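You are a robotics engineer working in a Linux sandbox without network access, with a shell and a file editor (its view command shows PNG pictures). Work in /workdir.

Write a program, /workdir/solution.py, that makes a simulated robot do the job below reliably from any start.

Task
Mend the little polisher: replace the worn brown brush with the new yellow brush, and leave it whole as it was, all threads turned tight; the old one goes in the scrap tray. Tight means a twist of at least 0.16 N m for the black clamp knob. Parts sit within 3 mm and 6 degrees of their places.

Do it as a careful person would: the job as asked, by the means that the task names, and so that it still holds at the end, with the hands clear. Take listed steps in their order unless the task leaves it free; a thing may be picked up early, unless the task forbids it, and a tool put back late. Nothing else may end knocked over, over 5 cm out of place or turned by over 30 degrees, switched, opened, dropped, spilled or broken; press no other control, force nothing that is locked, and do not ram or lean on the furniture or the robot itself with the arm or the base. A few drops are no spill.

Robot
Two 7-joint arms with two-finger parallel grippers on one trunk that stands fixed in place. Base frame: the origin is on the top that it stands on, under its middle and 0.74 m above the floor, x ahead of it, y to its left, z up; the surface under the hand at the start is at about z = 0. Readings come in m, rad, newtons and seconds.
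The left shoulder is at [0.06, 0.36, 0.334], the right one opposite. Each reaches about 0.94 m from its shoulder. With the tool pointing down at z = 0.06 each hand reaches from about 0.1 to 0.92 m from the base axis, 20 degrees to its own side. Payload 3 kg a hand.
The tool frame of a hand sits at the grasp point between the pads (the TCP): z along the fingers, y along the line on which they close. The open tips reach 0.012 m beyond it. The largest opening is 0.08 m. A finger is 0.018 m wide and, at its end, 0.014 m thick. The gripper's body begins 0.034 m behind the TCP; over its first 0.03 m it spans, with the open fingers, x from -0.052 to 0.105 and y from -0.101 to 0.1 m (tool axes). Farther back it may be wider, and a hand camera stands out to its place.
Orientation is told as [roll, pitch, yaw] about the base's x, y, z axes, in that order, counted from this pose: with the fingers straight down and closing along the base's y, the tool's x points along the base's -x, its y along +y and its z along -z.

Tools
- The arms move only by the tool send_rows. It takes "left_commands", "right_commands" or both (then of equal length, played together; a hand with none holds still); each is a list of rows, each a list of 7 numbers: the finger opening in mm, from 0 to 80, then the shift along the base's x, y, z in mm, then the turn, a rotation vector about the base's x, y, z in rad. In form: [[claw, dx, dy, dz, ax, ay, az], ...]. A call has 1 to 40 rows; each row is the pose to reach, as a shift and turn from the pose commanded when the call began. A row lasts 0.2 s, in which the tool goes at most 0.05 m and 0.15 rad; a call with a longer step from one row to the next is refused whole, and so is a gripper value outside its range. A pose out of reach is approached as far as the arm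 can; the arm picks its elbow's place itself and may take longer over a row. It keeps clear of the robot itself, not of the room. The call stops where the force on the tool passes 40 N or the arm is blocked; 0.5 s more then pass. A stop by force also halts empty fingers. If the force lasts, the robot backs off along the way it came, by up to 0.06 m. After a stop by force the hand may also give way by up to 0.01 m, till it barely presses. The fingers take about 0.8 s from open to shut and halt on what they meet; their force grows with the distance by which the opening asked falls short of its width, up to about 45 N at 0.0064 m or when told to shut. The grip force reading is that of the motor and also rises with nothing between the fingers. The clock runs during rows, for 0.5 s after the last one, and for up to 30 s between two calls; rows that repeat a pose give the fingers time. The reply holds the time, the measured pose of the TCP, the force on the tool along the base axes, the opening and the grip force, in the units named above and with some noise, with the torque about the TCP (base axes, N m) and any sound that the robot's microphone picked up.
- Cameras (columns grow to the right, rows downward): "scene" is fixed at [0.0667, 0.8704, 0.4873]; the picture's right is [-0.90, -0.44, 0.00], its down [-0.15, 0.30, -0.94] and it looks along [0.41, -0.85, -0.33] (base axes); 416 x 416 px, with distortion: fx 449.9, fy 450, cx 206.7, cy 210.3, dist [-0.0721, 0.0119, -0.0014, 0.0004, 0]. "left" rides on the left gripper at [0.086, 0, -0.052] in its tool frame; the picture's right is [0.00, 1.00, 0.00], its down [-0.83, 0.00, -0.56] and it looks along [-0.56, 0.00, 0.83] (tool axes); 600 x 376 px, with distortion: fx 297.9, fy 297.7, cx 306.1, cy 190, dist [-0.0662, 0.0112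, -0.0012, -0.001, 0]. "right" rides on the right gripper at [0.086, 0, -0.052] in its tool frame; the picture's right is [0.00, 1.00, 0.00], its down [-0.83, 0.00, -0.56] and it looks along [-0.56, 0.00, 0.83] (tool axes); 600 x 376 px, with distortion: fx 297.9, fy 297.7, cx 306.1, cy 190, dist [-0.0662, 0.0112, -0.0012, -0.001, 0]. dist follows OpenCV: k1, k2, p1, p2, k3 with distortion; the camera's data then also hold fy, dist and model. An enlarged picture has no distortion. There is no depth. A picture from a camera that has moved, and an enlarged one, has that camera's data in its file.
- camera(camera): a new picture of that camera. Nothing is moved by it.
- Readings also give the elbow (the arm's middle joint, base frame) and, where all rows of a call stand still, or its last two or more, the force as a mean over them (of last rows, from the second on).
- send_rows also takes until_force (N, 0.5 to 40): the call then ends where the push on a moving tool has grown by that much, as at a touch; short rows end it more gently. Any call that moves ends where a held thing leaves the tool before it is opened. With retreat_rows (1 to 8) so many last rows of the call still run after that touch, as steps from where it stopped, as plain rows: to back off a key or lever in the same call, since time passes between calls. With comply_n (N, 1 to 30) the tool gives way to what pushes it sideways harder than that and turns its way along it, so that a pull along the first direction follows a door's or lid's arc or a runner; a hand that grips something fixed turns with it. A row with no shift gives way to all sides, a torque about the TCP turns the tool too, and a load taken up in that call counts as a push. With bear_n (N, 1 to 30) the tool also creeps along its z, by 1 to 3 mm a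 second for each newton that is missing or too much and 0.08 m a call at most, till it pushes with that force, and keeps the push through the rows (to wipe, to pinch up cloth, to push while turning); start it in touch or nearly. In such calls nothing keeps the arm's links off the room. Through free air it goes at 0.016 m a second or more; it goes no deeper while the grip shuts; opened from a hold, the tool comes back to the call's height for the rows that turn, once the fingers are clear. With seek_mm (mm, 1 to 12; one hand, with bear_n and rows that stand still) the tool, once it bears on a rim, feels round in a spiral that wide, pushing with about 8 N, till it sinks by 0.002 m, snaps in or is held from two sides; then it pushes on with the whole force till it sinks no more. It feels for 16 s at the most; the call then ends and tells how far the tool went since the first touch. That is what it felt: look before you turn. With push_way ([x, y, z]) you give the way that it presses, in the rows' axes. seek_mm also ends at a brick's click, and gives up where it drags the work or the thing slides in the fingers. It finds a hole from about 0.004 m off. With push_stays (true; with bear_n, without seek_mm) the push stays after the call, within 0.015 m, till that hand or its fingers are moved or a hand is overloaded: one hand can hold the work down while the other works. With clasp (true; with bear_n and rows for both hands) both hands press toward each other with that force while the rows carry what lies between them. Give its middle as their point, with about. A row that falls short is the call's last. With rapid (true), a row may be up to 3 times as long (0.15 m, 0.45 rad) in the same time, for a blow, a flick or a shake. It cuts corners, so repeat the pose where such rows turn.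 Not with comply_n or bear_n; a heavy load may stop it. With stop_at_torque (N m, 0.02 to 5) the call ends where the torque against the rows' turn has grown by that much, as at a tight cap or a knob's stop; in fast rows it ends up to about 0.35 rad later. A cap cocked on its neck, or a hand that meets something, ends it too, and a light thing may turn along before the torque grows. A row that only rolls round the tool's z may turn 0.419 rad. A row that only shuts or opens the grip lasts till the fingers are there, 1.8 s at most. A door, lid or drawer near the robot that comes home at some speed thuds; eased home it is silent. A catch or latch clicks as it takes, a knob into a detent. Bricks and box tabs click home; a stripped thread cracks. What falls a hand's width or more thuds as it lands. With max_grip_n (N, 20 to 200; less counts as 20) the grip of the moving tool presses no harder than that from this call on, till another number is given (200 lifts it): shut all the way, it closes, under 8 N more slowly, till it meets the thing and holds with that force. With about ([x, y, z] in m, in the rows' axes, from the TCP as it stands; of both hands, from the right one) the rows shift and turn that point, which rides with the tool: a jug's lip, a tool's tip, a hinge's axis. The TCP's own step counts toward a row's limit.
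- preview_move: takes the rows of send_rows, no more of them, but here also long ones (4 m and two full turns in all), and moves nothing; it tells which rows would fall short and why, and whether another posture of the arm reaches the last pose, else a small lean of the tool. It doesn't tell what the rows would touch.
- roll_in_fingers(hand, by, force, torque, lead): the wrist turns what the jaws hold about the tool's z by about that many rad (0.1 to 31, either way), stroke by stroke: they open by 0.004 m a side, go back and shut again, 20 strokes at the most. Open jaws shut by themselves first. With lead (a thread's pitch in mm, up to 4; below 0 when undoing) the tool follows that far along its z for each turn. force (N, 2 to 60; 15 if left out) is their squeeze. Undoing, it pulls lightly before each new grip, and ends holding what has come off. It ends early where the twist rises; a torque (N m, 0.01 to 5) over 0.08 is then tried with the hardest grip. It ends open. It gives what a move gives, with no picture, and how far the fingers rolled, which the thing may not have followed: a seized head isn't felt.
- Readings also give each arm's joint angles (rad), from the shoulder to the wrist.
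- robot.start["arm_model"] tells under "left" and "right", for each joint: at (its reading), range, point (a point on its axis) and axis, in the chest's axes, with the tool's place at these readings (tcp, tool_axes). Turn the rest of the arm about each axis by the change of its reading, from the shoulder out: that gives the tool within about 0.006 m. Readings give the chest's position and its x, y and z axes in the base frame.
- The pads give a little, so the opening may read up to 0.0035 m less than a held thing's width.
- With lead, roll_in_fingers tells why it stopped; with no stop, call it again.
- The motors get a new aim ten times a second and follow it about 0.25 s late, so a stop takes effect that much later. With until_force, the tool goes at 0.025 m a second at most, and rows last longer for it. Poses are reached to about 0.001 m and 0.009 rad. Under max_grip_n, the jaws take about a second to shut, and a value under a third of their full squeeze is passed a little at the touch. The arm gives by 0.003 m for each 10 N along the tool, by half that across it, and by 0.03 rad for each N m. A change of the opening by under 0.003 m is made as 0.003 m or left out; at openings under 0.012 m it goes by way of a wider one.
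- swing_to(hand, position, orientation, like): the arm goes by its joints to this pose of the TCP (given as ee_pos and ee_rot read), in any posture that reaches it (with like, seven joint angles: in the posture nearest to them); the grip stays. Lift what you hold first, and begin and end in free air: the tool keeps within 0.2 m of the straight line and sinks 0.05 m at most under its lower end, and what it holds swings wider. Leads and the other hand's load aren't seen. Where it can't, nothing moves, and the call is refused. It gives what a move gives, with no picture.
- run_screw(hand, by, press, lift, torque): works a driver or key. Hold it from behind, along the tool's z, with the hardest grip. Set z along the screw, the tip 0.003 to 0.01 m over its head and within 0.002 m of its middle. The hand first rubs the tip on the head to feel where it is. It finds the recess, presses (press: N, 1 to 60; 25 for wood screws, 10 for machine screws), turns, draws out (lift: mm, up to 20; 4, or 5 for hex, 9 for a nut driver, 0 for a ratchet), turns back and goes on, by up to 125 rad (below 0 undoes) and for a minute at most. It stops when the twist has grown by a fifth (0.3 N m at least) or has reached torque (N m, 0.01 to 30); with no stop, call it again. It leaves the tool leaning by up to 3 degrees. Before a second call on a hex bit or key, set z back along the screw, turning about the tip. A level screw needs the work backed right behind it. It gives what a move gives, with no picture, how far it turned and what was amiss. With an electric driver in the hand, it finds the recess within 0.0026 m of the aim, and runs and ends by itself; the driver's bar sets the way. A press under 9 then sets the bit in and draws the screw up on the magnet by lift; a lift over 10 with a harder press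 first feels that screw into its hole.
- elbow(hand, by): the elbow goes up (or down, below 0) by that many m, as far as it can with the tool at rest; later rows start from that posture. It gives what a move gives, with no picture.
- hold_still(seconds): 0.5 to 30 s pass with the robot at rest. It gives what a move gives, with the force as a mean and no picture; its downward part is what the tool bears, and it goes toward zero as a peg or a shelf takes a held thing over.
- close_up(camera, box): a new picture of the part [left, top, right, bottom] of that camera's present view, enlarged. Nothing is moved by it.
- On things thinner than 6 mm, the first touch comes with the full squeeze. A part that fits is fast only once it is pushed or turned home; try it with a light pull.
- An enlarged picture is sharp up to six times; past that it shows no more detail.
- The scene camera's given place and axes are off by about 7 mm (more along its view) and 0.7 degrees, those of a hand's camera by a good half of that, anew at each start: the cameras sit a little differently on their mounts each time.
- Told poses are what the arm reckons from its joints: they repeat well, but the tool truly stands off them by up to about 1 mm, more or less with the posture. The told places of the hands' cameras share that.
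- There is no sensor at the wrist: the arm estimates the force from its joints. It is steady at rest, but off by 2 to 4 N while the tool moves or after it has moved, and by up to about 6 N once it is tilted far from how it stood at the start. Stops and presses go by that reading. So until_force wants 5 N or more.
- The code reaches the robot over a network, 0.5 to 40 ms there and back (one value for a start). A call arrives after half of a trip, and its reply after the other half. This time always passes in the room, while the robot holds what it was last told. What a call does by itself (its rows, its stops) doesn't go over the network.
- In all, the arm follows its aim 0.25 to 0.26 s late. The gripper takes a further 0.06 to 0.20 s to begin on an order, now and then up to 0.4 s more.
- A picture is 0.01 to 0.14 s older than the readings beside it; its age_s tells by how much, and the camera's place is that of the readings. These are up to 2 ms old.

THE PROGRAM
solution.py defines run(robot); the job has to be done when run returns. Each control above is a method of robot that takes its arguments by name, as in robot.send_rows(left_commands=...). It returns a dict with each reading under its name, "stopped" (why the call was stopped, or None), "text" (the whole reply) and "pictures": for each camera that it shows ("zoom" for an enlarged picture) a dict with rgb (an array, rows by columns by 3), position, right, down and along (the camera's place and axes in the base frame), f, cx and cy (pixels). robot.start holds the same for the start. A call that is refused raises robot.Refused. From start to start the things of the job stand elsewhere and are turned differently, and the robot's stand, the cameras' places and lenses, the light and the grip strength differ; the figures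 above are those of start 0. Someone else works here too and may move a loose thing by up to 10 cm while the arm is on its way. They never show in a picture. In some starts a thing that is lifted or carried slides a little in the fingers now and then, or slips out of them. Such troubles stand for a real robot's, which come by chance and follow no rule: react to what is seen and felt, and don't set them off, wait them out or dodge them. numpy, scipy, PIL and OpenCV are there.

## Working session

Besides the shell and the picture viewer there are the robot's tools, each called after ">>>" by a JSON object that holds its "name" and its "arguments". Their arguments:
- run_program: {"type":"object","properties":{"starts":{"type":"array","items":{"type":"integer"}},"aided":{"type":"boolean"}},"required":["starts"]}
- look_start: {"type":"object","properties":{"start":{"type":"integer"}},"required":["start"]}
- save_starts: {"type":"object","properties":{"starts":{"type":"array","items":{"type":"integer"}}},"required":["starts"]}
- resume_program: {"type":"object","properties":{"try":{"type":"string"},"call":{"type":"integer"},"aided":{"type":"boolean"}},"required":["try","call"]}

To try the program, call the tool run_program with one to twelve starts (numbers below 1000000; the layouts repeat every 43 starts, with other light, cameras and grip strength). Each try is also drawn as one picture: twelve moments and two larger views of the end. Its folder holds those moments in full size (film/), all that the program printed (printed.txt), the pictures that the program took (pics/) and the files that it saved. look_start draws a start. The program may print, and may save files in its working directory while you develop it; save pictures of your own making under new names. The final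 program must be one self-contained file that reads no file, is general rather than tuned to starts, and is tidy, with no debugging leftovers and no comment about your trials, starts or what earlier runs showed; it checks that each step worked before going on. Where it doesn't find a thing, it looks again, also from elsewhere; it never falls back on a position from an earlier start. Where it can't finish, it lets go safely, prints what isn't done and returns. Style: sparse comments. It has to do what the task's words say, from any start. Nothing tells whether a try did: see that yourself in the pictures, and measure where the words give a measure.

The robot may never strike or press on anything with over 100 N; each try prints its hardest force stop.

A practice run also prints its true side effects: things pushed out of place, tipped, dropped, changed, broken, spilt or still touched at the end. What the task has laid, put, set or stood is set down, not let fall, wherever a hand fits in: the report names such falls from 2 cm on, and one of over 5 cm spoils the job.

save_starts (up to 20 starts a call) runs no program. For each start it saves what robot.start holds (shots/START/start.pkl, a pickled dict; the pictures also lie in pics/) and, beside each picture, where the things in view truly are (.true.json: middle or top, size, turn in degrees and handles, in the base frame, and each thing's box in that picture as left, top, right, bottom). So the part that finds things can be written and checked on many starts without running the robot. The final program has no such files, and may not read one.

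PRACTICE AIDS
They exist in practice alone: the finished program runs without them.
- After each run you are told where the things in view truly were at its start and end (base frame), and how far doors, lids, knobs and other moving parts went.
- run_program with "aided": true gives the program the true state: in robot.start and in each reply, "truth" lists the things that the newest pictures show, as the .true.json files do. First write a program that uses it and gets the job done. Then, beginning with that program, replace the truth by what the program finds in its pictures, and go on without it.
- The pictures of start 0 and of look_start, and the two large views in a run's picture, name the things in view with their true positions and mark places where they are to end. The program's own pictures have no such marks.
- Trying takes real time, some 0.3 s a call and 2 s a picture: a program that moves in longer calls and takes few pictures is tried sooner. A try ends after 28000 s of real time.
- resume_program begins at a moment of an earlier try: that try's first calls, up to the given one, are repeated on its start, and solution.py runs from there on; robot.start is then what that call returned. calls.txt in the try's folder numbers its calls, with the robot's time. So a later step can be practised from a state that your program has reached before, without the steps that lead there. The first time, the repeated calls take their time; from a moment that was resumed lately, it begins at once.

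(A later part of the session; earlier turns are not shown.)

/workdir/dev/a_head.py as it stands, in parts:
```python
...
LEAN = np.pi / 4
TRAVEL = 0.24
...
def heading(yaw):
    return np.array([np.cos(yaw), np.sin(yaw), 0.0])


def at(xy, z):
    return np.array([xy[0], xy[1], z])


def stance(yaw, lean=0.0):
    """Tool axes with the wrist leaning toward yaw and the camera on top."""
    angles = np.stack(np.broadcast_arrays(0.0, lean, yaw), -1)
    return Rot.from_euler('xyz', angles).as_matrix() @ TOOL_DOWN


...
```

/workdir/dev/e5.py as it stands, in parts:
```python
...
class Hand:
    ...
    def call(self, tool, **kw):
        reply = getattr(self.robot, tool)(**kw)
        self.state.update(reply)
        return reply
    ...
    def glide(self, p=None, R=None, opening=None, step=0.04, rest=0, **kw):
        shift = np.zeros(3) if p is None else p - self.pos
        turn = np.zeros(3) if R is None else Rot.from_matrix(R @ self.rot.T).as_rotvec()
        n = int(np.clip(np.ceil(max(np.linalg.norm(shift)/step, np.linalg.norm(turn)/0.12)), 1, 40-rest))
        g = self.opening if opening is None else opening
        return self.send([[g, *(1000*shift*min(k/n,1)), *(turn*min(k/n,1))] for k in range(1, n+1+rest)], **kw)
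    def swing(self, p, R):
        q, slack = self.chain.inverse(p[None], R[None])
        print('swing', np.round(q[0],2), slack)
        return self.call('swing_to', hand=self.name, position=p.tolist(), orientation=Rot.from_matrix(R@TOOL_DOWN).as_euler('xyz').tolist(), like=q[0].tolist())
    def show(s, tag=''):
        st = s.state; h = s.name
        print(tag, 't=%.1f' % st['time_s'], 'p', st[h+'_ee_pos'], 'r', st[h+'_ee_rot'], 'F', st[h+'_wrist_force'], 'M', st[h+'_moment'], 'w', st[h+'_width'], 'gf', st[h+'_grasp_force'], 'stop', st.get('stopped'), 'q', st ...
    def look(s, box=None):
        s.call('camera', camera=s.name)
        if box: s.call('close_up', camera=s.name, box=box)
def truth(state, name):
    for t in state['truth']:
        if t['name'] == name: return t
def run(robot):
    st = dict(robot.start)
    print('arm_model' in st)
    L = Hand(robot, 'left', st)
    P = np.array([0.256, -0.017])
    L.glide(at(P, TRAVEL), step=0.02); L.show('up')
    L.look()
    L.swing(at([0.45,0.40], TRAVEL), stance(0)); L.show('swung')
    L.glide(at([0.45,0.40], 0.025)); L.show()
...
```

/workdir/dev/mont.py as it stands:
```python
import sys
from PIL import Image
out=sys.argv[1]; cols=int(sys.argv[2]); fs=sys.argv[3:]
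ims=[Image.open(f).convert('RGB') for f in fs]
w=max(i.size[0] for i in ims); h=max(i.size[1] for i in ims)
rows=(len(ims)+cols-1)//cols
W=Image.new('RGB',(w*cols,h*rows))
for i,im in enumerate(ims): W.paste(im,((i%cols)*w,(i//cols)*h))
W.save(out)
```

```bash
cd /workdir; cat runs/009_start0/printed.txt | cut -c1-215 | head -95
```

```text
True
up t=218.0 p [0.2555, -0.0169, 0.2402] r [0.002, -0.014, 0.672] F [-0.5, -1.4, -1.1] M [0.18, 0.12, -0.09] w 0.0382 gf 42.9 stop None q [0.48, -0.283, 0.625, 2.583, 0.211, 0.806, 1.609]
swing [-0.1  -0.34  0.    2.69 -0.    0.79 -0.1 ] [0.34648497]
swung t=221.1 p [0.4492, 0.4003, 0.2399] r [0.0, -0.002, 0.002] F [-0.5, -0.7, -0.1] M [0.07, 0.11, 0.07] w 0.0382 gf 43.2 stop None q [-0.082, -0.339, -0.023, 2.691, -0.01, 0.785, -0.093]
 t=222.8 p [0.4508, 0.4, 0.0251] r [0.004, -0.002, 0.002] F [-0.5, -1.7, 2.1] M [0.25, -0.07, -0.08] w 0.0382 gf 43.6 stop None q [-0.084, 0.335, -0.014, 2.7, 0.012, 0.105, -0.106]
touch t=224.5 p [0.4506, 0.3998, 0.0134] r [0.004, 0.0, 0.003] F [-0.1, -3.1, 0.8] M [0.44, 0.13, 0.02] w 0.0382 gf 43.1 stop stopped in row 6 (left hand): the force on the tool changed by as much as was asked; the 
--- steel flange
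swing [ 1.09  0.24  0.    1.99 -0.    1.69 -0.  ] [0.55762061]
hover t=231.0 p [0.2558, -0.017, 0.2396] r [0.007, 0.789, -1.095] F [-0.5, -0.4, 0.1] M [0.24, -0.13, -0.03] w 0.0601 gf 0.1 stop None q [1.059, 0.244, 0.037, 1.991, -0.012, 1.693, 0.005]
hover t=232.2 p [0.2558, -0.0171, 0.24] r [-0.004, 0.78, -1.101] F [-0.4, -0.6, -0.1] M [0.25, -0.01, -0.1] w 0.055 gf 0.0 stop None q [1.058, 0.239, 0.038, 1.998, -0.007, 1.684, 0.0]
near t=234.5 p [0.2553, -0.0172, 0.1673] r [-0.002, 0.787, -1.108] F [0.1, 0.7, 1.0] M [0.15, 0.03, 0.14] w 0.055 gf 0.0 stop None q [1.051, 0.358, 0.049, 2.037, -0.019, 1.536, 0.003]
touch t=235.8 p [0.2564, -0.0168, 0.1608] r [-0.002, 0.779, -1.1] F [0.4, 0.8, 1.0] M [0.04, -0.05, 0.19] w 0.055 gf 0.1 stop None q [1.047, 0.365, 0.047, 2.044, -0.016, 1.511, 0.007]
back t=237.0 p [0.2564, -0.0171, 0.1627] r [-0.002, 0.787, -1.1] F [-0.4, 0.5, 1.6] M [0.04, -0.15, 0.05] w 0.055 gf 0.0 stop None q [1.047, 0.367, 0.047, 2.037, -0.016, 1.525, 0.007]
shut t=239.5 p [0.2562, -0.0175, 0.1632] r [0.003, 0.787, -1.096] F [-0.9, 0.1, 1.1] M [0.12, -0.14, 0.11] w 0.025 gf 25.8 stop None q [1.049, 0.367, 0.049, 2.037, -0.017, 1.527, 0.01]
lifted t=243.0 p [0.2557, -0.0166, 0.2399] r [0.003, 0.787, -1.096] F [-0.5, 0.0, -0.6] M [0.11, 0.05, -0.08] w 0.025 gf 25.6 stop None q [1.037, 0.243, 0.061, 1.995, -0.014, 1.691, 0.007]
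{'name': 'steel flange', 'centre': [0.256, -0.017, 0.228], 'size': [0.052, 0.052, 0.013], 'yaw': -55.0, 'tilt': 0, 'foot_top_z': [0.222, 0.235]}
swing [-0.49  0.19  0.    2.06  0.01  1.67  0.01] [0.58531785]
swung t=246.3 p [0.4199, 0.5505, 0.2402] r [0.007, 0.787, 0.505] F [-0.3, -2.1, -1.0] M [0.04, -0.03, 0.18] w 0.025 gf 25.6 stop None q [-0.466, 0.195, -0.023, 2.061, 0.007, 1.672, 0.009]
 t=248.0 p [0.4205, 0.5501, 0.0236] r [-0.003, 0.784, 0.498] F [-0.1, 0.8, -0.4] M [-0.16, 0.01, 0.43] w 0.025 gf 25.9 stop None q [-0.483, 0.621, -0.005, 2.075, 0.014, 1.229, 0.0]
touch t=249.5 p [0.4199, 0.5496, 0.0181] r [-0.002, 0.784, 0.499] F [0.1, 0.4, 1.4] M [-0.11, 0.03, 0.38] w 0.025 gf 26.2 stop stopped in row 5 (left hand): the force on the tool changed by as much as was asked; the
{'name': 'steel flange', 'centre': [0.42, 0.549, 0.007], 'size': [0.052, 0.052, 0.013], 'yaw': 37.0, 'tilt': 0, 'foot_top_z': [0.0, 0.013]}
--- cream buffing wheel
swing [ 1.09  0.24  0.    1.99 -0.    1.69 -0.  ] [0.55762061]
hover t=256.7 p [0.2562, -0.0174, 0.2397] r [0.005, 0.787, -1.096] F [-1.3, 0.3, 1.8] M [0.07, -0.11, -0.15] w 0.055 gf 0.0 stop None q [1.04, 0.246, 0.058, 1.99, -0.016, 1.693, 0.009]
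hover t=257.8 p [0.256, -0.0161, 0.2402] r [-0.009, 0.787, -1.103] F [-1.2, -0.2, 2.2] M [0.1, -0.09, -0.13] w 0.055 gf 0.1 stop None q [1.037, 0.243, 0.058, 1.995, -0.009, 1.693, 0.0]
near t=260.7 p [0.2553, -0.0171, 0.154] r [0.002, 0.784, -1.101] F [-0.7, -0.9, -0.5] M [0.42, 0.09, 0.03] w 0.055 gf 0.0 stop None q [1.031, 0.379, 0.068, 2.046, -0.024, 1.503, 0.014]
touch t=262.4 p [0.2553, -0.0171, 0.1491] r [0.002, 0.782, -1.103] F [-1.1, -1.0, 0.7] M [0.34, 0.02, -0.11] w 0.055 gf 0.0 stop stopped in row 5 (left hand): the force on the tool changed by as much as was asked; t
back t=263.5 p [0.2566, -0.0167, 0.149] r [0.0, 0.782, -1.094] F [-0.8, -0.3, -0.2] M [0.3, 0.08, -0.07] w 0.055 gf 0.0 stop None q [1.028, 0.387, 0.066, 2.046, -0.023, 1.492, 0.016]
shut t=265.8 p [0.256, -0.0169, 0.1488] r [-0.003, 0.782, -1.098] F [-3.7, -1.7, -0.4] M [0.32, 0.07, -0.06] w 0.0304 gf 25.3 stop None q [1.028, 0.387, 0.068, 2.046, -0.021, 1.492, 0.014]
lifted t=269.9 p [0.2567, -0.0173, 0.2402] r [-0.002, 0.791, -1.096] F [0.5, -0.8, 1.4] M [0.15, -0.21, -0.01] w 0.0304 gf 25.8 stop None q [1.014, 0.248, 0.082, 1.986, -0.014, 1.698, 0.01]
{'name': 'cream buffing wheel', 'centre': [0.257, -0.018, 0.222], 'size': [0.094, 0.089, 0.029], 'yaw': -57.0, 'tilt': 0, 'foot_top_z': [0.207, 0.237]}
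swing [-1.01 -0.08  0.    2.42 -0.01  1.59 -0.01] [0.61508095]
swung t=273.9 p [0.2194, 0.6203, 0.2397] r [0.002, 0.784, 1.0] F [0.3, 0.3, 0.4] M [0.09, -0.01, 0.29] w 0.0304 gf 25.4 stop None q [-0.864, -0.086, -0.148, 2.424, -0.019, 1.587, 0.0]
 t=275.7 p [0.2202, 0.6196, 0.0391] r [-0.002, 0.783, 0.998] F [1.5, 0.6, 0.1] M [-0.14, 0.05, 0.31] w 0.0304 gf 25.6 stop None q [-0.977, 0.405, -0.033, 2.447, 0.005, 1.073, -0.019]
touch t=277.4 p [0.221, 0.6206, 0.0329] r [-0.004, 0.783, 0.998] F [2.9, 0.3, 1.0] M [-0.21, 0.15, 0.29] w 0.0304 gf 25.4 stop stopped in row 6 (left hand): the force on the tool changed by as much as was asked; the
{'name': 'cream buffing wheel', 'centre': [0.22, 0.62, 0.015], 'size': [0.094, 0.089, 0.029], 'yaw': 63.0, 'tilt': 0, 'foot_top_z': [0.0, 0.029]}
--- black shine brush
swing [ 1.09  0.24  0.    1.99 -0.    1.69 -0.  ] [0.55762061]
hover t=285.3 p [0.2556, -0.017, 0.2403] r [0.002, 0.787, -1.098] F [-0.4, -0.3, -0.4] M [0.3, -0.03, 0.01] w 0.0554 gf 0.2 stop None q [1.042, 0.244, 0.056, 1.993, -0.012, 1.693, 0.007]
hover t=286.4 p [0.2559, -0.0168, 0.2404] r [0.0, 0.787, -1.098] F [-0.3, -0.1, -0.4] M [0.29, -0.03, 0.01] w 0.0554 gf 0.1 stop None q [1.04, 0.243, 0.056, 1.993, -0.012, 1.693, 0.005]
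near t=290.4 p [0.2563, -0.0174, 0.1251] r [0.002, 0.782, -1.096] F [0.0, -1.0, 1.1] M [0.33, -0.08, 0.15] w 0.0554 gf 0.1 stop None q [1.066, 0.435, 0.028, 2.046, -0.014, 1.445, 0.007]
touch t=292.1 p [0.2562, -0.0169, 0.12] r [0.0, 0.782, -1.098] F [-0.1, -0.3, 2.8] M [0.07, -0.06, 0.15] w 0.0554 gf 0.6 stop stopped in row 5 (left hand): the force on the tool changed by as much as was asked; the 
back t=293.2 p [0.2563, -0.0169, 0.12] r [0.0, 0.79, -1.098] F [0.2, -0.3, 1.9] M [0.09, -0.1, 0.14] w 0.0554 gf 0.1 stop None q [1.065, 0.449, 0.03, 2.039, -0.014, 1.445, 0.005]
shut t=295.6 p [0.2559, -0.0169, 0.12] r [-0.002, 0.792, -1.099] F [0.4, 0.0, 1.6] M [0.13, -0.06, 0.16] w 0.03 gf 25.8 stop None q [1.065, 0.449, 0.03, 2.039, -0.012, 1.445, 0.005]
lifted t=300.9 p [0.256, -0.0177, 0.2398] r [-0.004, 0.784, -1.102] F [-0.7, -1.4, -0.3] M [0.31, -0.09, -0.12] w 0.03 gf 25.7 stop None q [1.045, 0.244, 0.051, 1.993, -0.009, 1.689, 0.003]
{'name': 'black shine brush', 'centre': [0.257, -0.018, 0.221], 'size': [0.094, 0.089, 0.029], 'yaw': -62.0, 'tilt': 0, 'foot_top_z': [0.206, 0.236]}
swing [-0.66 -0.1   0.    2.45  0.17  1.57  0.17] [0.59183176]
swung t=304.5 p [0.3199, 0.5204, 0.2401] r [0.0, 0.783, 0.894] F [1.8, -1.1, -1.5] M [-0.13, 0.11, 0.1] w 0.03 gf 25.9 stop None q [-0.6, -0.101, -0.061, 2.445, 0.159, 1.567, 0.169]
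 t=306.2 p [0.3201, 0.5194, 0.0391] r [0.004, 0.783, 0.906] F [1.1, -0.6, 1.5] M [0.04, -0.07, 0.28] w 0.03 gf 25.3 stop None q [-0.656, 0.394, 0.012, 2.468, 0.202, 1.054, 0.089]
touch t=307.9 p [0.3204, 0.5203, 0.0331] r [-0.005, 0.789, 0.899] F [0.1, -1.1, 1.9] M [0.04, -0.04, 0.28] w 0.03 gf 25.5 stop stopped in row 6 (left hand): the force on the tool changed by as much as was asked; the
{'name': 'black shine brush', 'centre': [0.319, 0.522, 0.015], 'size': [0.094, 0.089, 0.029], 'yaw': 53.0, 'tilt': 0, 'foot_top_z': [0.0, 0.029]}
--- brass spacer
swing [ 1.09  0.24  0.    1.99 -0.    1.69 -0.  ] [0.55762061]
hover t=315.5 p [0.2564, -0.0176, 0.2398] r [-0.005, 0.787, -1.103] F [-0.5, -1.2, 0.1] M [0.31, -0.05, -0.13] w 0.055 gf 0.2 stop None q [1.054, 0.246, 0.04, 1.991, -0.01, 1.693, -0.002]
hover t=316.6 p [0.2559, -0.0164, 0.2401] r [0.007, 0.787, -1.095] F [-0.4, -1.3, 0.1] M [0.39, -0.14, -0.06] w 0.055 gf 0.0 stop None q [1.056, 0.243, 0.042, 1.995, -0.014, 1.691, 0.007]
near t=321.9 p [0.2561, -0.0168, 0.0955] r [0.0, 0.782, -1.1] F [-1.2, -1.3, 0.8] M [0.25, -0.09, 0.04] w 0.055 gf 0.1 stop None q [1.038, 0.492, 0.056, 2.046, -0.028, 1.386, 0.016]
touch t=323.4 p [0.2555, -0.0175, 0.0865] r [0.0, 0.789, -1.099] F [-0.1, -1.3, 2.0] M [0.2, -0.05, 0.09] w 0.055 gf 0.1 stop None q [1.04, 0.518, 0.058, 2.035, -0.028, 1.379, 0.017]
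back t=324.5 p [0.2561, -0.0169, 0.0899] r [0.0, 0.789, -1.099] F [-0.5, 0.2, 1.5] M [0.09, -0.14, -0.02] w 0.055 gf 0.0 stop None q [1.066, 0.508, 0.026, 2.037, -0.016, 1.384, 0.005]
shut t=326.9 p [0.256, -0.017, 0.09] r [0.002, 0.789, -1.099] F [-0.2, 0.4, 1.7] M [0.09, -0.13, 0.02] w 0.0293 gf 26.2 stop None q [1.068, 0.508, 0.026, 2.037, -0.017, 1.384, 0.007]
lifted t=328.6 p [0.2555, -0.0169, 0.1192] r [-0.001, 0.785, -1.099] F [-2.3, -0.8, 1.1] M [-0.02, -0.1, -0.11] w 0.0121 gf 2.3 stop stopped in row 3 (left hand): the held thing left the tool; the commanded pose is 
{'name': 'brass spacer', 'centre': [0.256, -0.018, 0.081], 'size': [0.03, 0.03, 0.012], 'yaw': -49.0, 'tilt': 0, 'foot_top_z': [0.075, 0.087]}
swing [-0.01 -0.34  0.    2.69 -0.08  1.57 -0.08] [0.34582027]
swung t=330.1 p [0.3205, 0.0937, 0.1546] r [0.004, 0.801, -0.846] F [-8.5, 7.0, -4.5] M [0.23, -0.11, 0.15] w 0.0121 gf 26.8 stop stopped (left hand): the force on the tool passed its limit at 40 N (the readings are
 t=331.1 p [0.3187, 0.1167, 0.1479] r [-0.014, 0.77, -0.761] F [0.1, -0.7, 0.9] M [0.1, -0.09, 0.09] w 0.0 gf 9.2 stop stopped in row 3 (left hand): the force on the tool passed its limit at 40 N (the readings are f
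touch t=332.3 p [0.3182, 0.1225, 0.1453] r [-0.009, 0.776, -0.729] F [0.4, -1.6, 2.5] M [0.05, -0.03, 0.07] w 0.0 gf 9.6 stop stopped in row 3 (left hand): the force on the tool changed by as much as was asked; the 
{'name': 'brass spacer', 'centre': [0.329, 0.105, 0.081], 'size': [0.03, 0.03, 0.012], 'yaw': 38.0, 'tilt': 0, 'foot_top_z': [0.075, 0.087]}
--- worn brown brush
swing [ 1.09  0.24  0.    1.99 -0.    1.69 -0.  ] [0.55762061]
hover t=339.3 p [0.2556, -0.017, 0.24] r [0.004, 0.787, -1.1] F [-0.7, 0.1, 0.6] M [0.22, -0.07, 0.01] w 0.0546 gf 0.0 stop None q [1.052, 0.244, 0.045, 1.993, -0.014, 1.691, 0.005]
hover t=340.4 p [0.2565, -0.0168, 0.2397] r [0.003, 0.787, -1.098] F [-0.5, 0.5, 0.6] M [0.13, -0.07, 0.07] w 0.0546 gf 0.0 stop None q [1.051, 0.244, 0.045, 1.993, -0.014, 1.691, 0.003]
near t=346.1 p [0.2557, -0.0169, 0.0842] r [0.004, 0.78, -1.098] F [-0.5, -0.6, 1.6] M [0.18, -0.02, -0.01] w 0.0546 gf 0.0 stop None q [1.068, 0.515, 0.028, 2.044, -0.017, 1.363, 0.009]
touch t=347.6 p [0.2564, -0.0166, 0.0757] r [-0.009, 0.78, -1.098] F [-0.7, -0.5, 0.3] M [0.21, -0.03, -0.03] w 0.0546 gf 0.1 stop None q [1.061, 0.534, 0.028, 2.04, -0.01, 1.347, 0.003]
back t=348.7 p [0.2558, -0.0167, 0.0792] r [0.007, 0.789, -1.098] F [-2.5, -0.3, -0.4] M [0.32, -0.15, -0.28] w 0.0546 gf 0.0 stop None q [1.068, 0.532, 0.028, 2.035, -0.021, 1.365, 0.01]
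shut t=351.9 p [0.2557, -0.0165, 0.0794] r [0.007, 0.789, -1.098] F [-2.8, -0.3, -0.4] M [0.33, -0.21, -0.26] w 0.0 gf 0.0 stop None q [1.068, 0.531, 0.028, 2.035, -0.021, 1.365, 0.01]
lifted t=358.8 p [0.2564, -0.0178, 0.2397] r [0.005, 0.789, -1.099] F [0.1, -1.4, -1.1] M [0.41, -0.08, -0.15] w 0.0 gf 0.1 stop None q [1.044, 0.248, 0.056, 1.988, -0.016, 1.695, 0.005]
{'name': 'worn brown brush', 'centre': [0.329, 0.105, 0.061], 'size': [0.094, 0.089, 0.029], 'yaw': 31.0, 'tilt': 0, 'foot_top_z': [0.046, 0.075]}
swing [ 0.57 -0.29  0.    2.64 -0.02  1.58 -0.02] [0.39592605]
swung t=360.7 p [0.2597, 0.2352, 0.24] r [0.0, 0.78, -0.6] F [0.0, -2.3, 0.8] M [0.14, -0.12, 0.06] w 0.0 gf 0.0 stop None q [0.559, -0.293, 0.016, 2.644, -0.016, 1.573, -0.023]
 t=362.2 p [0.2597, 0.2351, 0.0432] r [-0.002, 0.797, -0.604] F [-0.5, -0.5, 2.1] M [-0.06, -0.25, 0.18] w 0.0 gf 0.1 stop None q [0.541, 0.293, 0.028, 2.663, -0.037, 0.984, 0.0]
touch t=363.9 p [0.2607, 0.2351, 0.033] r [0.004, 0.78, -0.6] F [0.9, -0.3, 3.4] M [-0.05, -0.22, 0.32] w 0.0 gf 0.1 stop None q [0.541, 0.319, 0.026, 2.663, -0.042, 0.939, 0.005]
{'name': 'worn brown brush', 'centre': [0.329, 0.105, 0.061], 'size': [0.094, 0.089, 0.029], 'yaw': 31.0, 'tilt': 0, 'foot_top_z': [0.046, 0.075]}
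swing [ 1.09  0.24  0.    1.99 -0.    1.69 -0.  ] [0.55762061]
hover t=369.9 p [0.2559, -0.0171, 0.2398] r [0.003, 0.787, -1.094] F [-0.1, -1.4, -0.4] M [0.29, 0.15, -0.01] w 0.0546 gf 0.1 stop None q [1.059, 0.244, 0.035, 1.993, -0.009, 1.693, 0.005]
```

View /workdir/runs/009_start0/film.png

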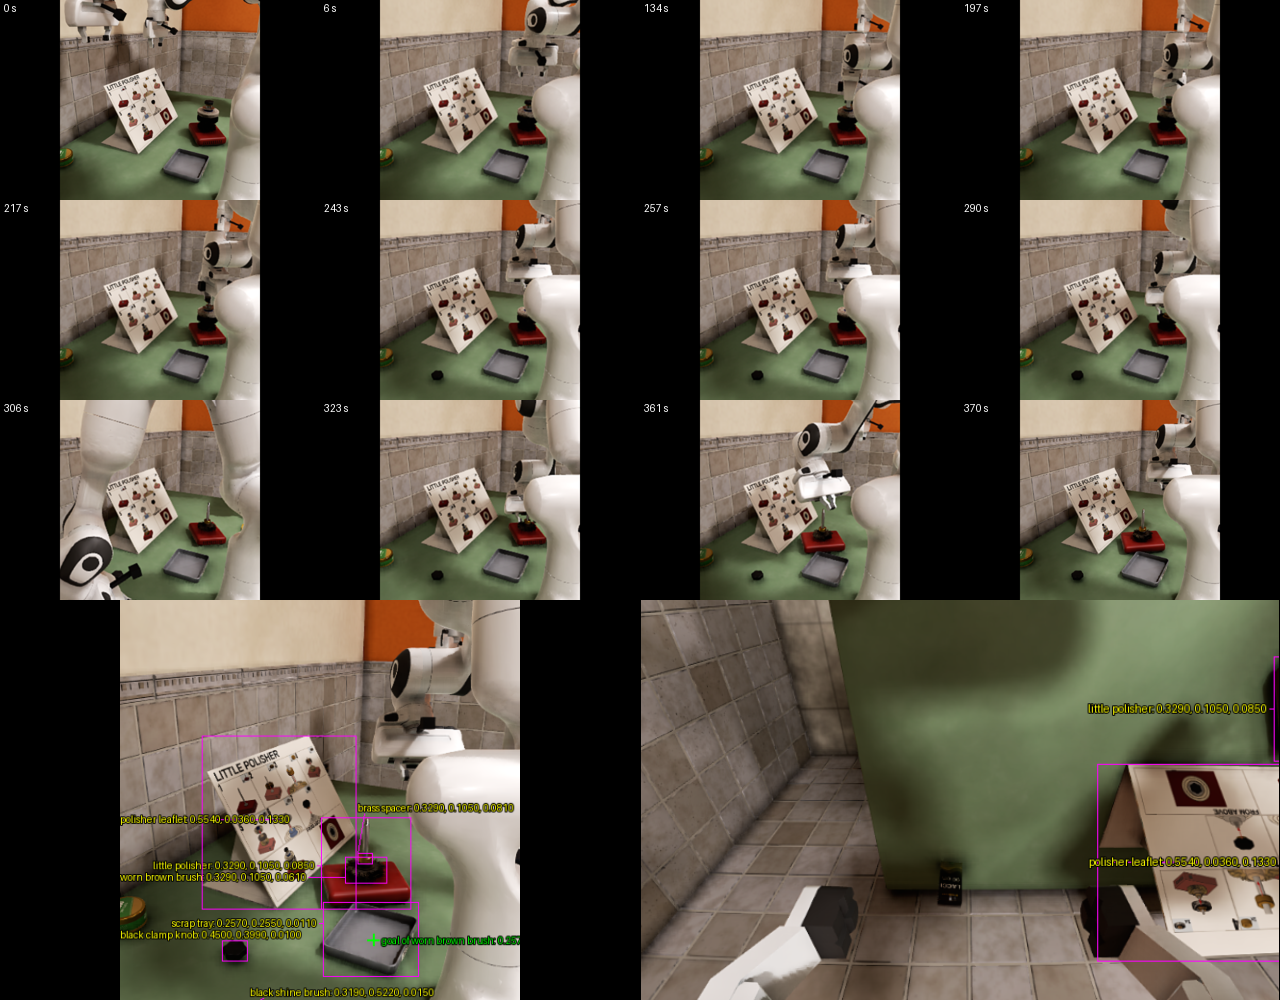

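```bash
cd /workdir; ls runs/009_start0/pics/*.png | wc -l; ls runs/009_start0/pics/ | grep png | tr '\n' ' '; python3 dev/mont.py pics/a.png 3 $(ls runs/009_start0/pics/*zoom.png | head -14)
```

```text
47
020_left.png 022_left.png 028_left.png 029_zoom.png 034_left.png 036_left.png 037_zoom.png 041_zoom.png 045_left.png 046_zoom.png 052_left.png 053_zoom.png 058_left.png 060_left.png 061_zoom.png 065_zoom.png 068_left.png 069_zoom.png 076_left.png 077_zoom.png 081_left.png 083_left.png 084_zoom.png 089_zoom.png 092_left.png 093_zoom.png 100_left.png 101_zoom.png 105_left.png 107_left.png 108_zoom.png 113_zoom.png 116_left.png 117_zoom.png 123_left.png 124_zoom.png 128_left.png 131_left.png 132_zoom.png 136_zoom.png 139_left.png 140_zoom.png 147_left.png 148_zoom.png 151_left.png 152_zoom.png 153_zoom.png 
```

View /workdir/pics/a.png

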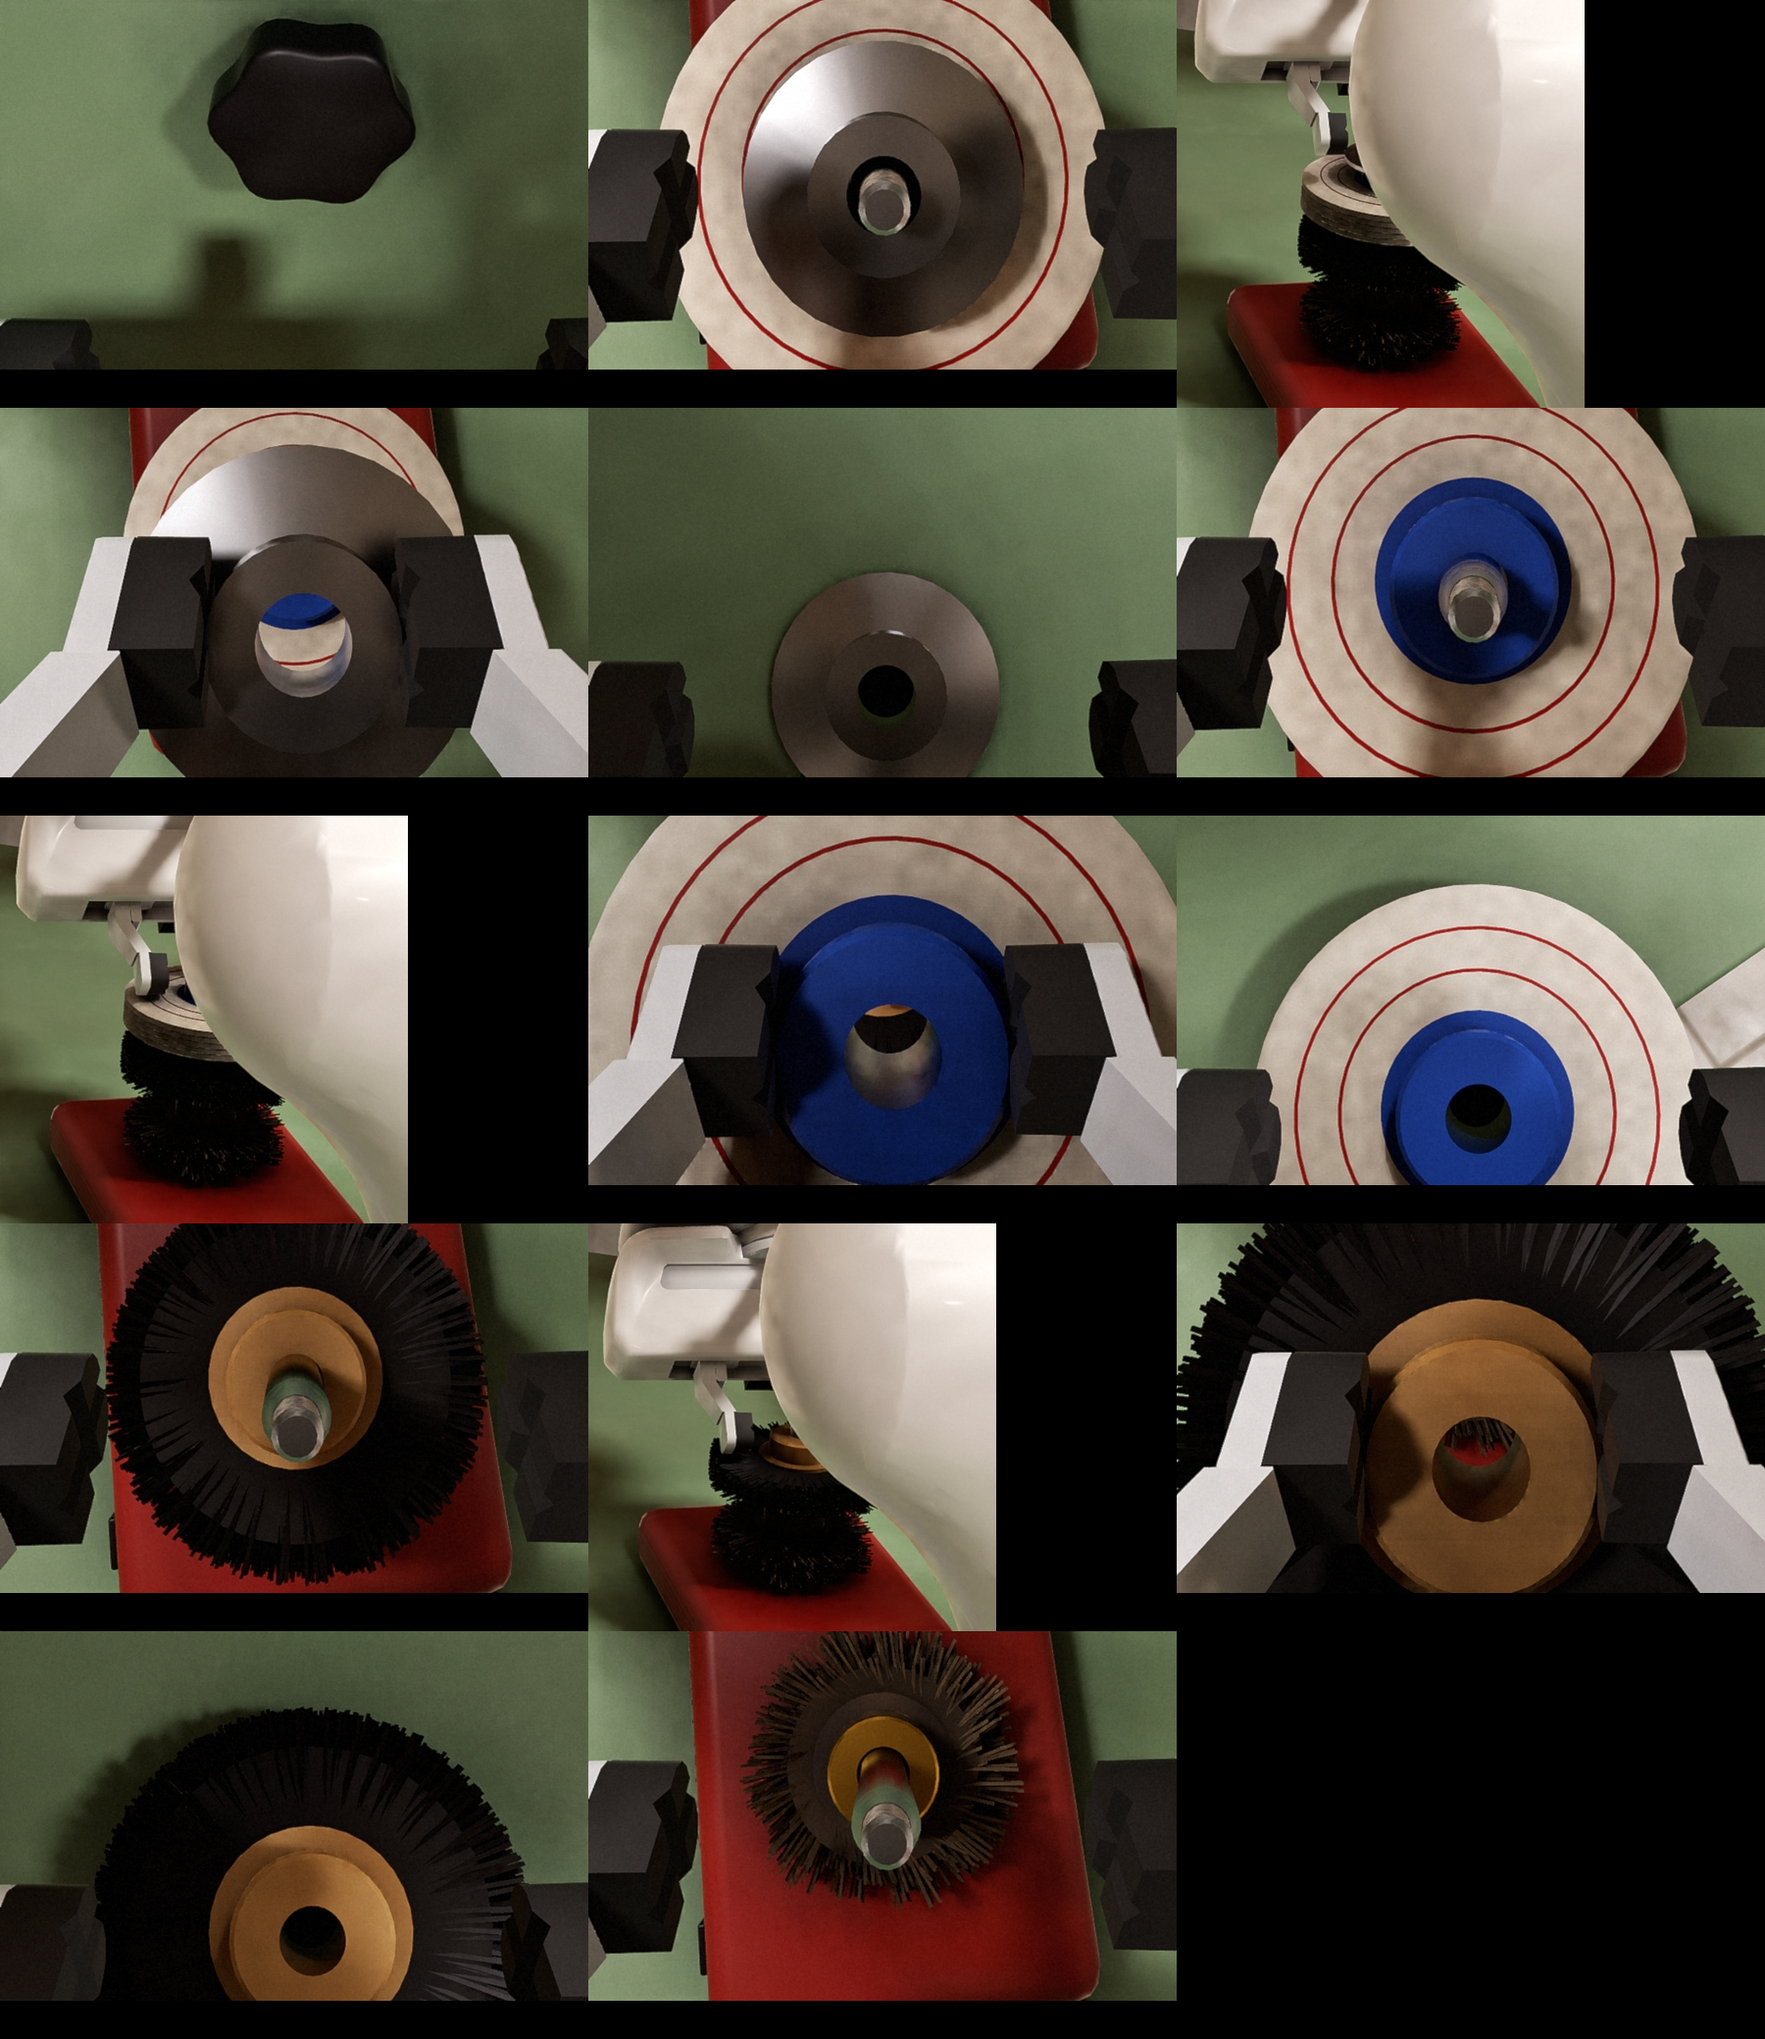

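```bash
cd /workdir; sed -n 78,104p runs/009_start0/calls.txt; grep -A1 "held thing left" runs/009_start0/printed.txt | cut -c150-700;  grep -m1 "as much as was asked" runs/009_start0/printed.txt | cut -c130-700
```

```text
78 293.3 s close_up
79 295.6 s send_rows
80 300.9 s send_rows
81 300.9 s camera
82 300.9 s close_up
83 304.5 s swing_to
84 306.2 s send_rows
85 307.9 s send_rows
86 309.6 s send_rows
87 310.5 s send_rows
88 310.5 s camera
89 310.5 s close_up
90 312.0 s send_rows
91 315.5 s swing_to
92 316.6 s send_rows
93 316.6 s camera
94 317.6 s send_rows
95 317.6 s camera
96 317.6 s close_up
97 321.9 s send_rows
98 323.4 s send_rows
99 324.5 s send_rows
100 324.5 s close_up
101 326.9 s send_rows
102 328.6 s send_rows
103 328.6 s camera
104 328.6 s close_up
 (left hand): the held thing left the tool; the commanded pose is now the measured one q [1.063, 0.447, 0.033, 2.046, -0.016, 1.436, 0.007]

pped in row 6 (left hand): the force on the tool changed by as much as was asked; the commanded pose now lies on the row's line, as far along as the tool got q [-0.082, 0.379, -0.014, 2.688, 0.012, 0.073, -0.105]
```

```bash
cd /workdir; python3 - <<'E'
s=open('dev/e5.py').read()
i=s.index('def run(robot)')
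open('dev/exp_lib.py','w').write(s[:i])
E
cat > dev/e6.py <<'E'
def run(robot):
    st = dict(robot.start)
    L = Hand(robot, 'left', st)
    P = np.array([0.256, -0.017])
    yaw = -1.1; R = stance(yaw, LEAN)
    def lift(tag):
        for k in range(12):
            z = L.pos[2]
            if z > 0.22: break
            L.glide(at(P, z+(0.01 if k<4 else 0.03)), R, step=0.005, until_force=12); L.show(tag)
            if st['stopped']: break
    for name, under, foot, spot, y2 in (('brass spacer', 0.075, 0.075, [0.28,0.38], -0.1), ('worn brown brush', 0.064, 0.046-0.004, [0.26,0.235], -0.6)):
        print('---', name)
        if name != 'brass spacer':
            L.swing(at(P, TRAVEL), R); L.show('hover')
            L.glide(at(P, TRAVEL), R, opening=55, rest=2); L.show('hover')
            L.glide(at(P, 0.19), R); L.look([206,226,406,376])
            L.glide(at(P, under+0.02), R, step=0.01, until_force=8); L.show('near')
            L.glide(at(P, under+0.012), R, step=0.002, until_force=5); L.show('touch')
            L.glide(at(P, under+0.015), R, rest=2); L.show('back')
        L.glide(opening=0, rest=3, max_grip_n=30); L.show('shut')
        L.look([206,226,406,376])
        lift('lift')
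        if st['stopped']:
            L.look([206,226,406,376])
            L.glide(opening=55, rest=3)
            L.glide(at(P, under+0.015-(0.002 if name=='brass spacer' else 0)), R, step=0.005, until_force=5); L.show('again')
            L.glide(opening=0, rest=3, max_grip_n=30); L.show('shut')
            lift('lift2')
            if st['stopped']: return
        L.glide(at(P, TRAVEL), R)
        L.look([206,226,406,376]); print(truth(st, name))
        R2 = stance(y2, LEAN)
        L.swing(at(spot, TRAVEL), R2); L.show('swung')
        L.glide(at(spot, under+0.015-foot+0.006), R2); L.show()
        L.glide(at(spot, under+0.015-foot-0.004), R2, step=0.002, until_force=5); L.show('touch')
        L.glide(opening=55, rest=3); L.glide(at(spot, 0.08)); L.look([206,176,406,326]); print(truth(st, name)); L.glide(at(spot, TRAVEL))
    L.swing(at(P, TRAVEL), R); L.show('hover')
    L.glide(at(P, 0.19), R); L.look([206,226,406,376])
    L.glide(at(P, 0.19)+0.07*heading(yaw), R); L.look([206,76,406,226])
    L.glide(at(P, TRAVEL), R)
    L.swing(at([0.3,0.2], 0.3), R)
    L.call('close_up', camera='scene', box=[255,185,355,285])
E
cat dev/a_head.py dev/b_kin.py dev/exp_lib.py dev/e6.py > solution.py
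```

```text
(no output)
```

>>> {"name": "resume_program", "arguments": {"try": "runs/009_start0", "call": 99, "aided": true}}

```text
start 0: the program ran to its end; ended at 390 s after 61 calls; force stops 0; side effects: none; picture: runs/010_start0/film.png
truly, at the start (base frame, m): little polisher middle [0.256, -0.017, 0.085], turned -57.0 degrees; black shine brush middle [0.256, -0.017, 0.102], turned -57.0 degrees; cream buffing wheel middle [0.256, -0.017, 0.131], turned -57.0 degrees; steel flange middle [0.256, -0.017, 0.152], turned -57.0 degrees; black clamp knob middle [0.256, -0.017, 0.169], turned -57.0 degrees; worn brown brush middle [0.256, -0.017, 0.061], turned -57.0 degrees; scrap tray top [0.26, 0.235, 0.004], turned -90.0 degrees; polisher leaflet middle [0.554, 0.036, 0.133], turned -91.0 degrees; waterproofing spray can middle [0.71, 0.53, 0.095], turned -90.0 degrees
truly, at the end (base frame, m): little polisher middle [0.256, -0.017, 0.085], turned -57.0 degrees; new yellow brush middle [0.07, -0.185, 0.015], turned 70.0 degrees; brass spacer middle [0.28, 0.379, 0.006], turned 3.0 degrees; black shine brush middle [0.319, 0.522, 0.015], turned 53.0 degrees; black clamp knob middle [0.45, 0.399, 0.01], turned -5.0 degrees; worn brown brush middle [0.261, 0.234, 0.019], turned -33.0 degrees; scrap tray top [0.26, 0.235, 0.004], turned -90.0 degrees; scrap tray middle [0.26, 0.235, 0.011], turned -90.0 degrees; polisher leaflet middle [0.554, 0.036, 0.133], turned -91.0 degrees
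9, 1.395, 0.007]
lift t=365.1 p [0.2558, -0.0167, 0.1082] r [0.0, 0.787, -1.101] F [-2.9, 1.1, -0.5] M [0.19, 0.05, 0.09] w 0.03 gf 27.3 stop None q [1.061, 0.469, 0.033, 2.042, -0.017, 1.417, 0.007]
lift t=366.2 p [0.2559, -0.0169, 0.1181] r [0.0, 0.787, -1.101] F [-4.0, 1.1, -0.5] M [0.19, -0.05, -0.04] w 0.03 gf 26.8 stop None q [1.059, 0.45, 0.035, 2.044, -0.017, 1.436, 0.007]
lift t=368.1 p [0.2556, -0.017, 0.148] r [0.0, 0.787, -1.101] F [-4.3, -0.4, -1.2] M [0.25, -0.08, -0.03] w 0.03 gf 26.8 stop None q [1.056, 0.391, 0.04, 2.042, -0.016, 1.496, 0.005]
lift t=370.0 p [0.2559, -0.0173, 0.1778] r [-0.002, 0.791, -1.103] F [-5.6, 1.4, -2.1] M [0.31, 0.07, -0.02] w 0.03 gf 26.9 stop None q [1.051, 0.342, 0.045, 2.03, -0.016, 1.562, 0.005]
lift t=371.9 p [0.2575, -0.018, 0.209] r [0.002, 0.782, -1.091] F [-0.3, -0.8, 0.4] M [0.1, -0.16, -0.08] w 0.03 gf 27.0 stop None q [1.045, 0.29, 0.049, 2.014, -0.012, 1.621, 0.009]
lift t=373.8 p [0.2564, -0.0168, 0.2389] r [0.002, 0.782, -1.1] F [-1.5, -2.0, -0.9] M [0.36, -0.15, -0.3] w 0.03 gf 27.2 stop None q [1.042, 0.241, 0.054, 1.998, -0.014, 1.684, 0.003]
{'name': 'worn brown brush', 'centre': [0.256, -0.018, 0.221], 'size': [0.094, 0.089, 0.029], 'yaw': -61.0, 'tilt': 1, 'foot_top_z': [0.206, 0.237]}
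swing [ 0.57 -0.29  0.    2.64 -0.02  1.58 -0.02] [0.39592605]
swung t=376.3 p [0.2603, 0.2352, 0.24] r [-0.002, 0.785, -0.606] F [-1.9, -2.9, 0.3] M [0.33, -0.21, -0.15] w 0.03 gf 27.1 stop None q [0.565, -0.288, 0.01, 2.639, -0.017, 1.576, -0.024]
 t=377.8 p [0.2593, 0.2345, 0.0428] r [0.002, 0.787, -0.595] F [-0.2, -1.6, -0.7] M [-0.02, -0.04, 0.21] w 0.03 gf 26.4 stop None q [0.548, 0.288, 0.023, 2.67, -0.03, 0.972, 0.003]
touch t=379.4 p [0.2602, 0.2349, 0.037] r [0.0, 0.787, -0.595] F [-0.9, -0.8, 0.8] M [-0.13, -0.15, 0.22] w 0.03 gf 27.1 stop stopped in row 5 (left hand): the force on the tool changed by as much as was asked; the commanded pose now lies on the row's line, as far along as the tool got q [0.546, 0.307, 0.021, 2.665, -0.031, 0.956, 0.002]
{'name': 'worn brown brush', 'centre': [0.261, 0.234, 0.019], 'size': [0.094, 0.089, 0.029], 'yaw': -33.0, 'tilt': 0, 'foot_top_z': [0.004, 0.033]}
swing [ 1.09  0.24  0.    1.99 -0.    1.69 -0.  ] [0.55762061]
hover t=385.3 p [0.2556, -0.0175, 0.2402] r [0.003, 0.787, -1.095] F [0.4, -1.2, 1.3] M [0.27, -0.01, 0.01] w 0.055 gf 0.0 stop None q [1.042, 0.246, 0.056, 1.99, -0.012, 1.695, 0.009]
swing [ 0.77 -0.27  0.    2.45 -0.24  1.71 -0.27] [0.58457239]
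```

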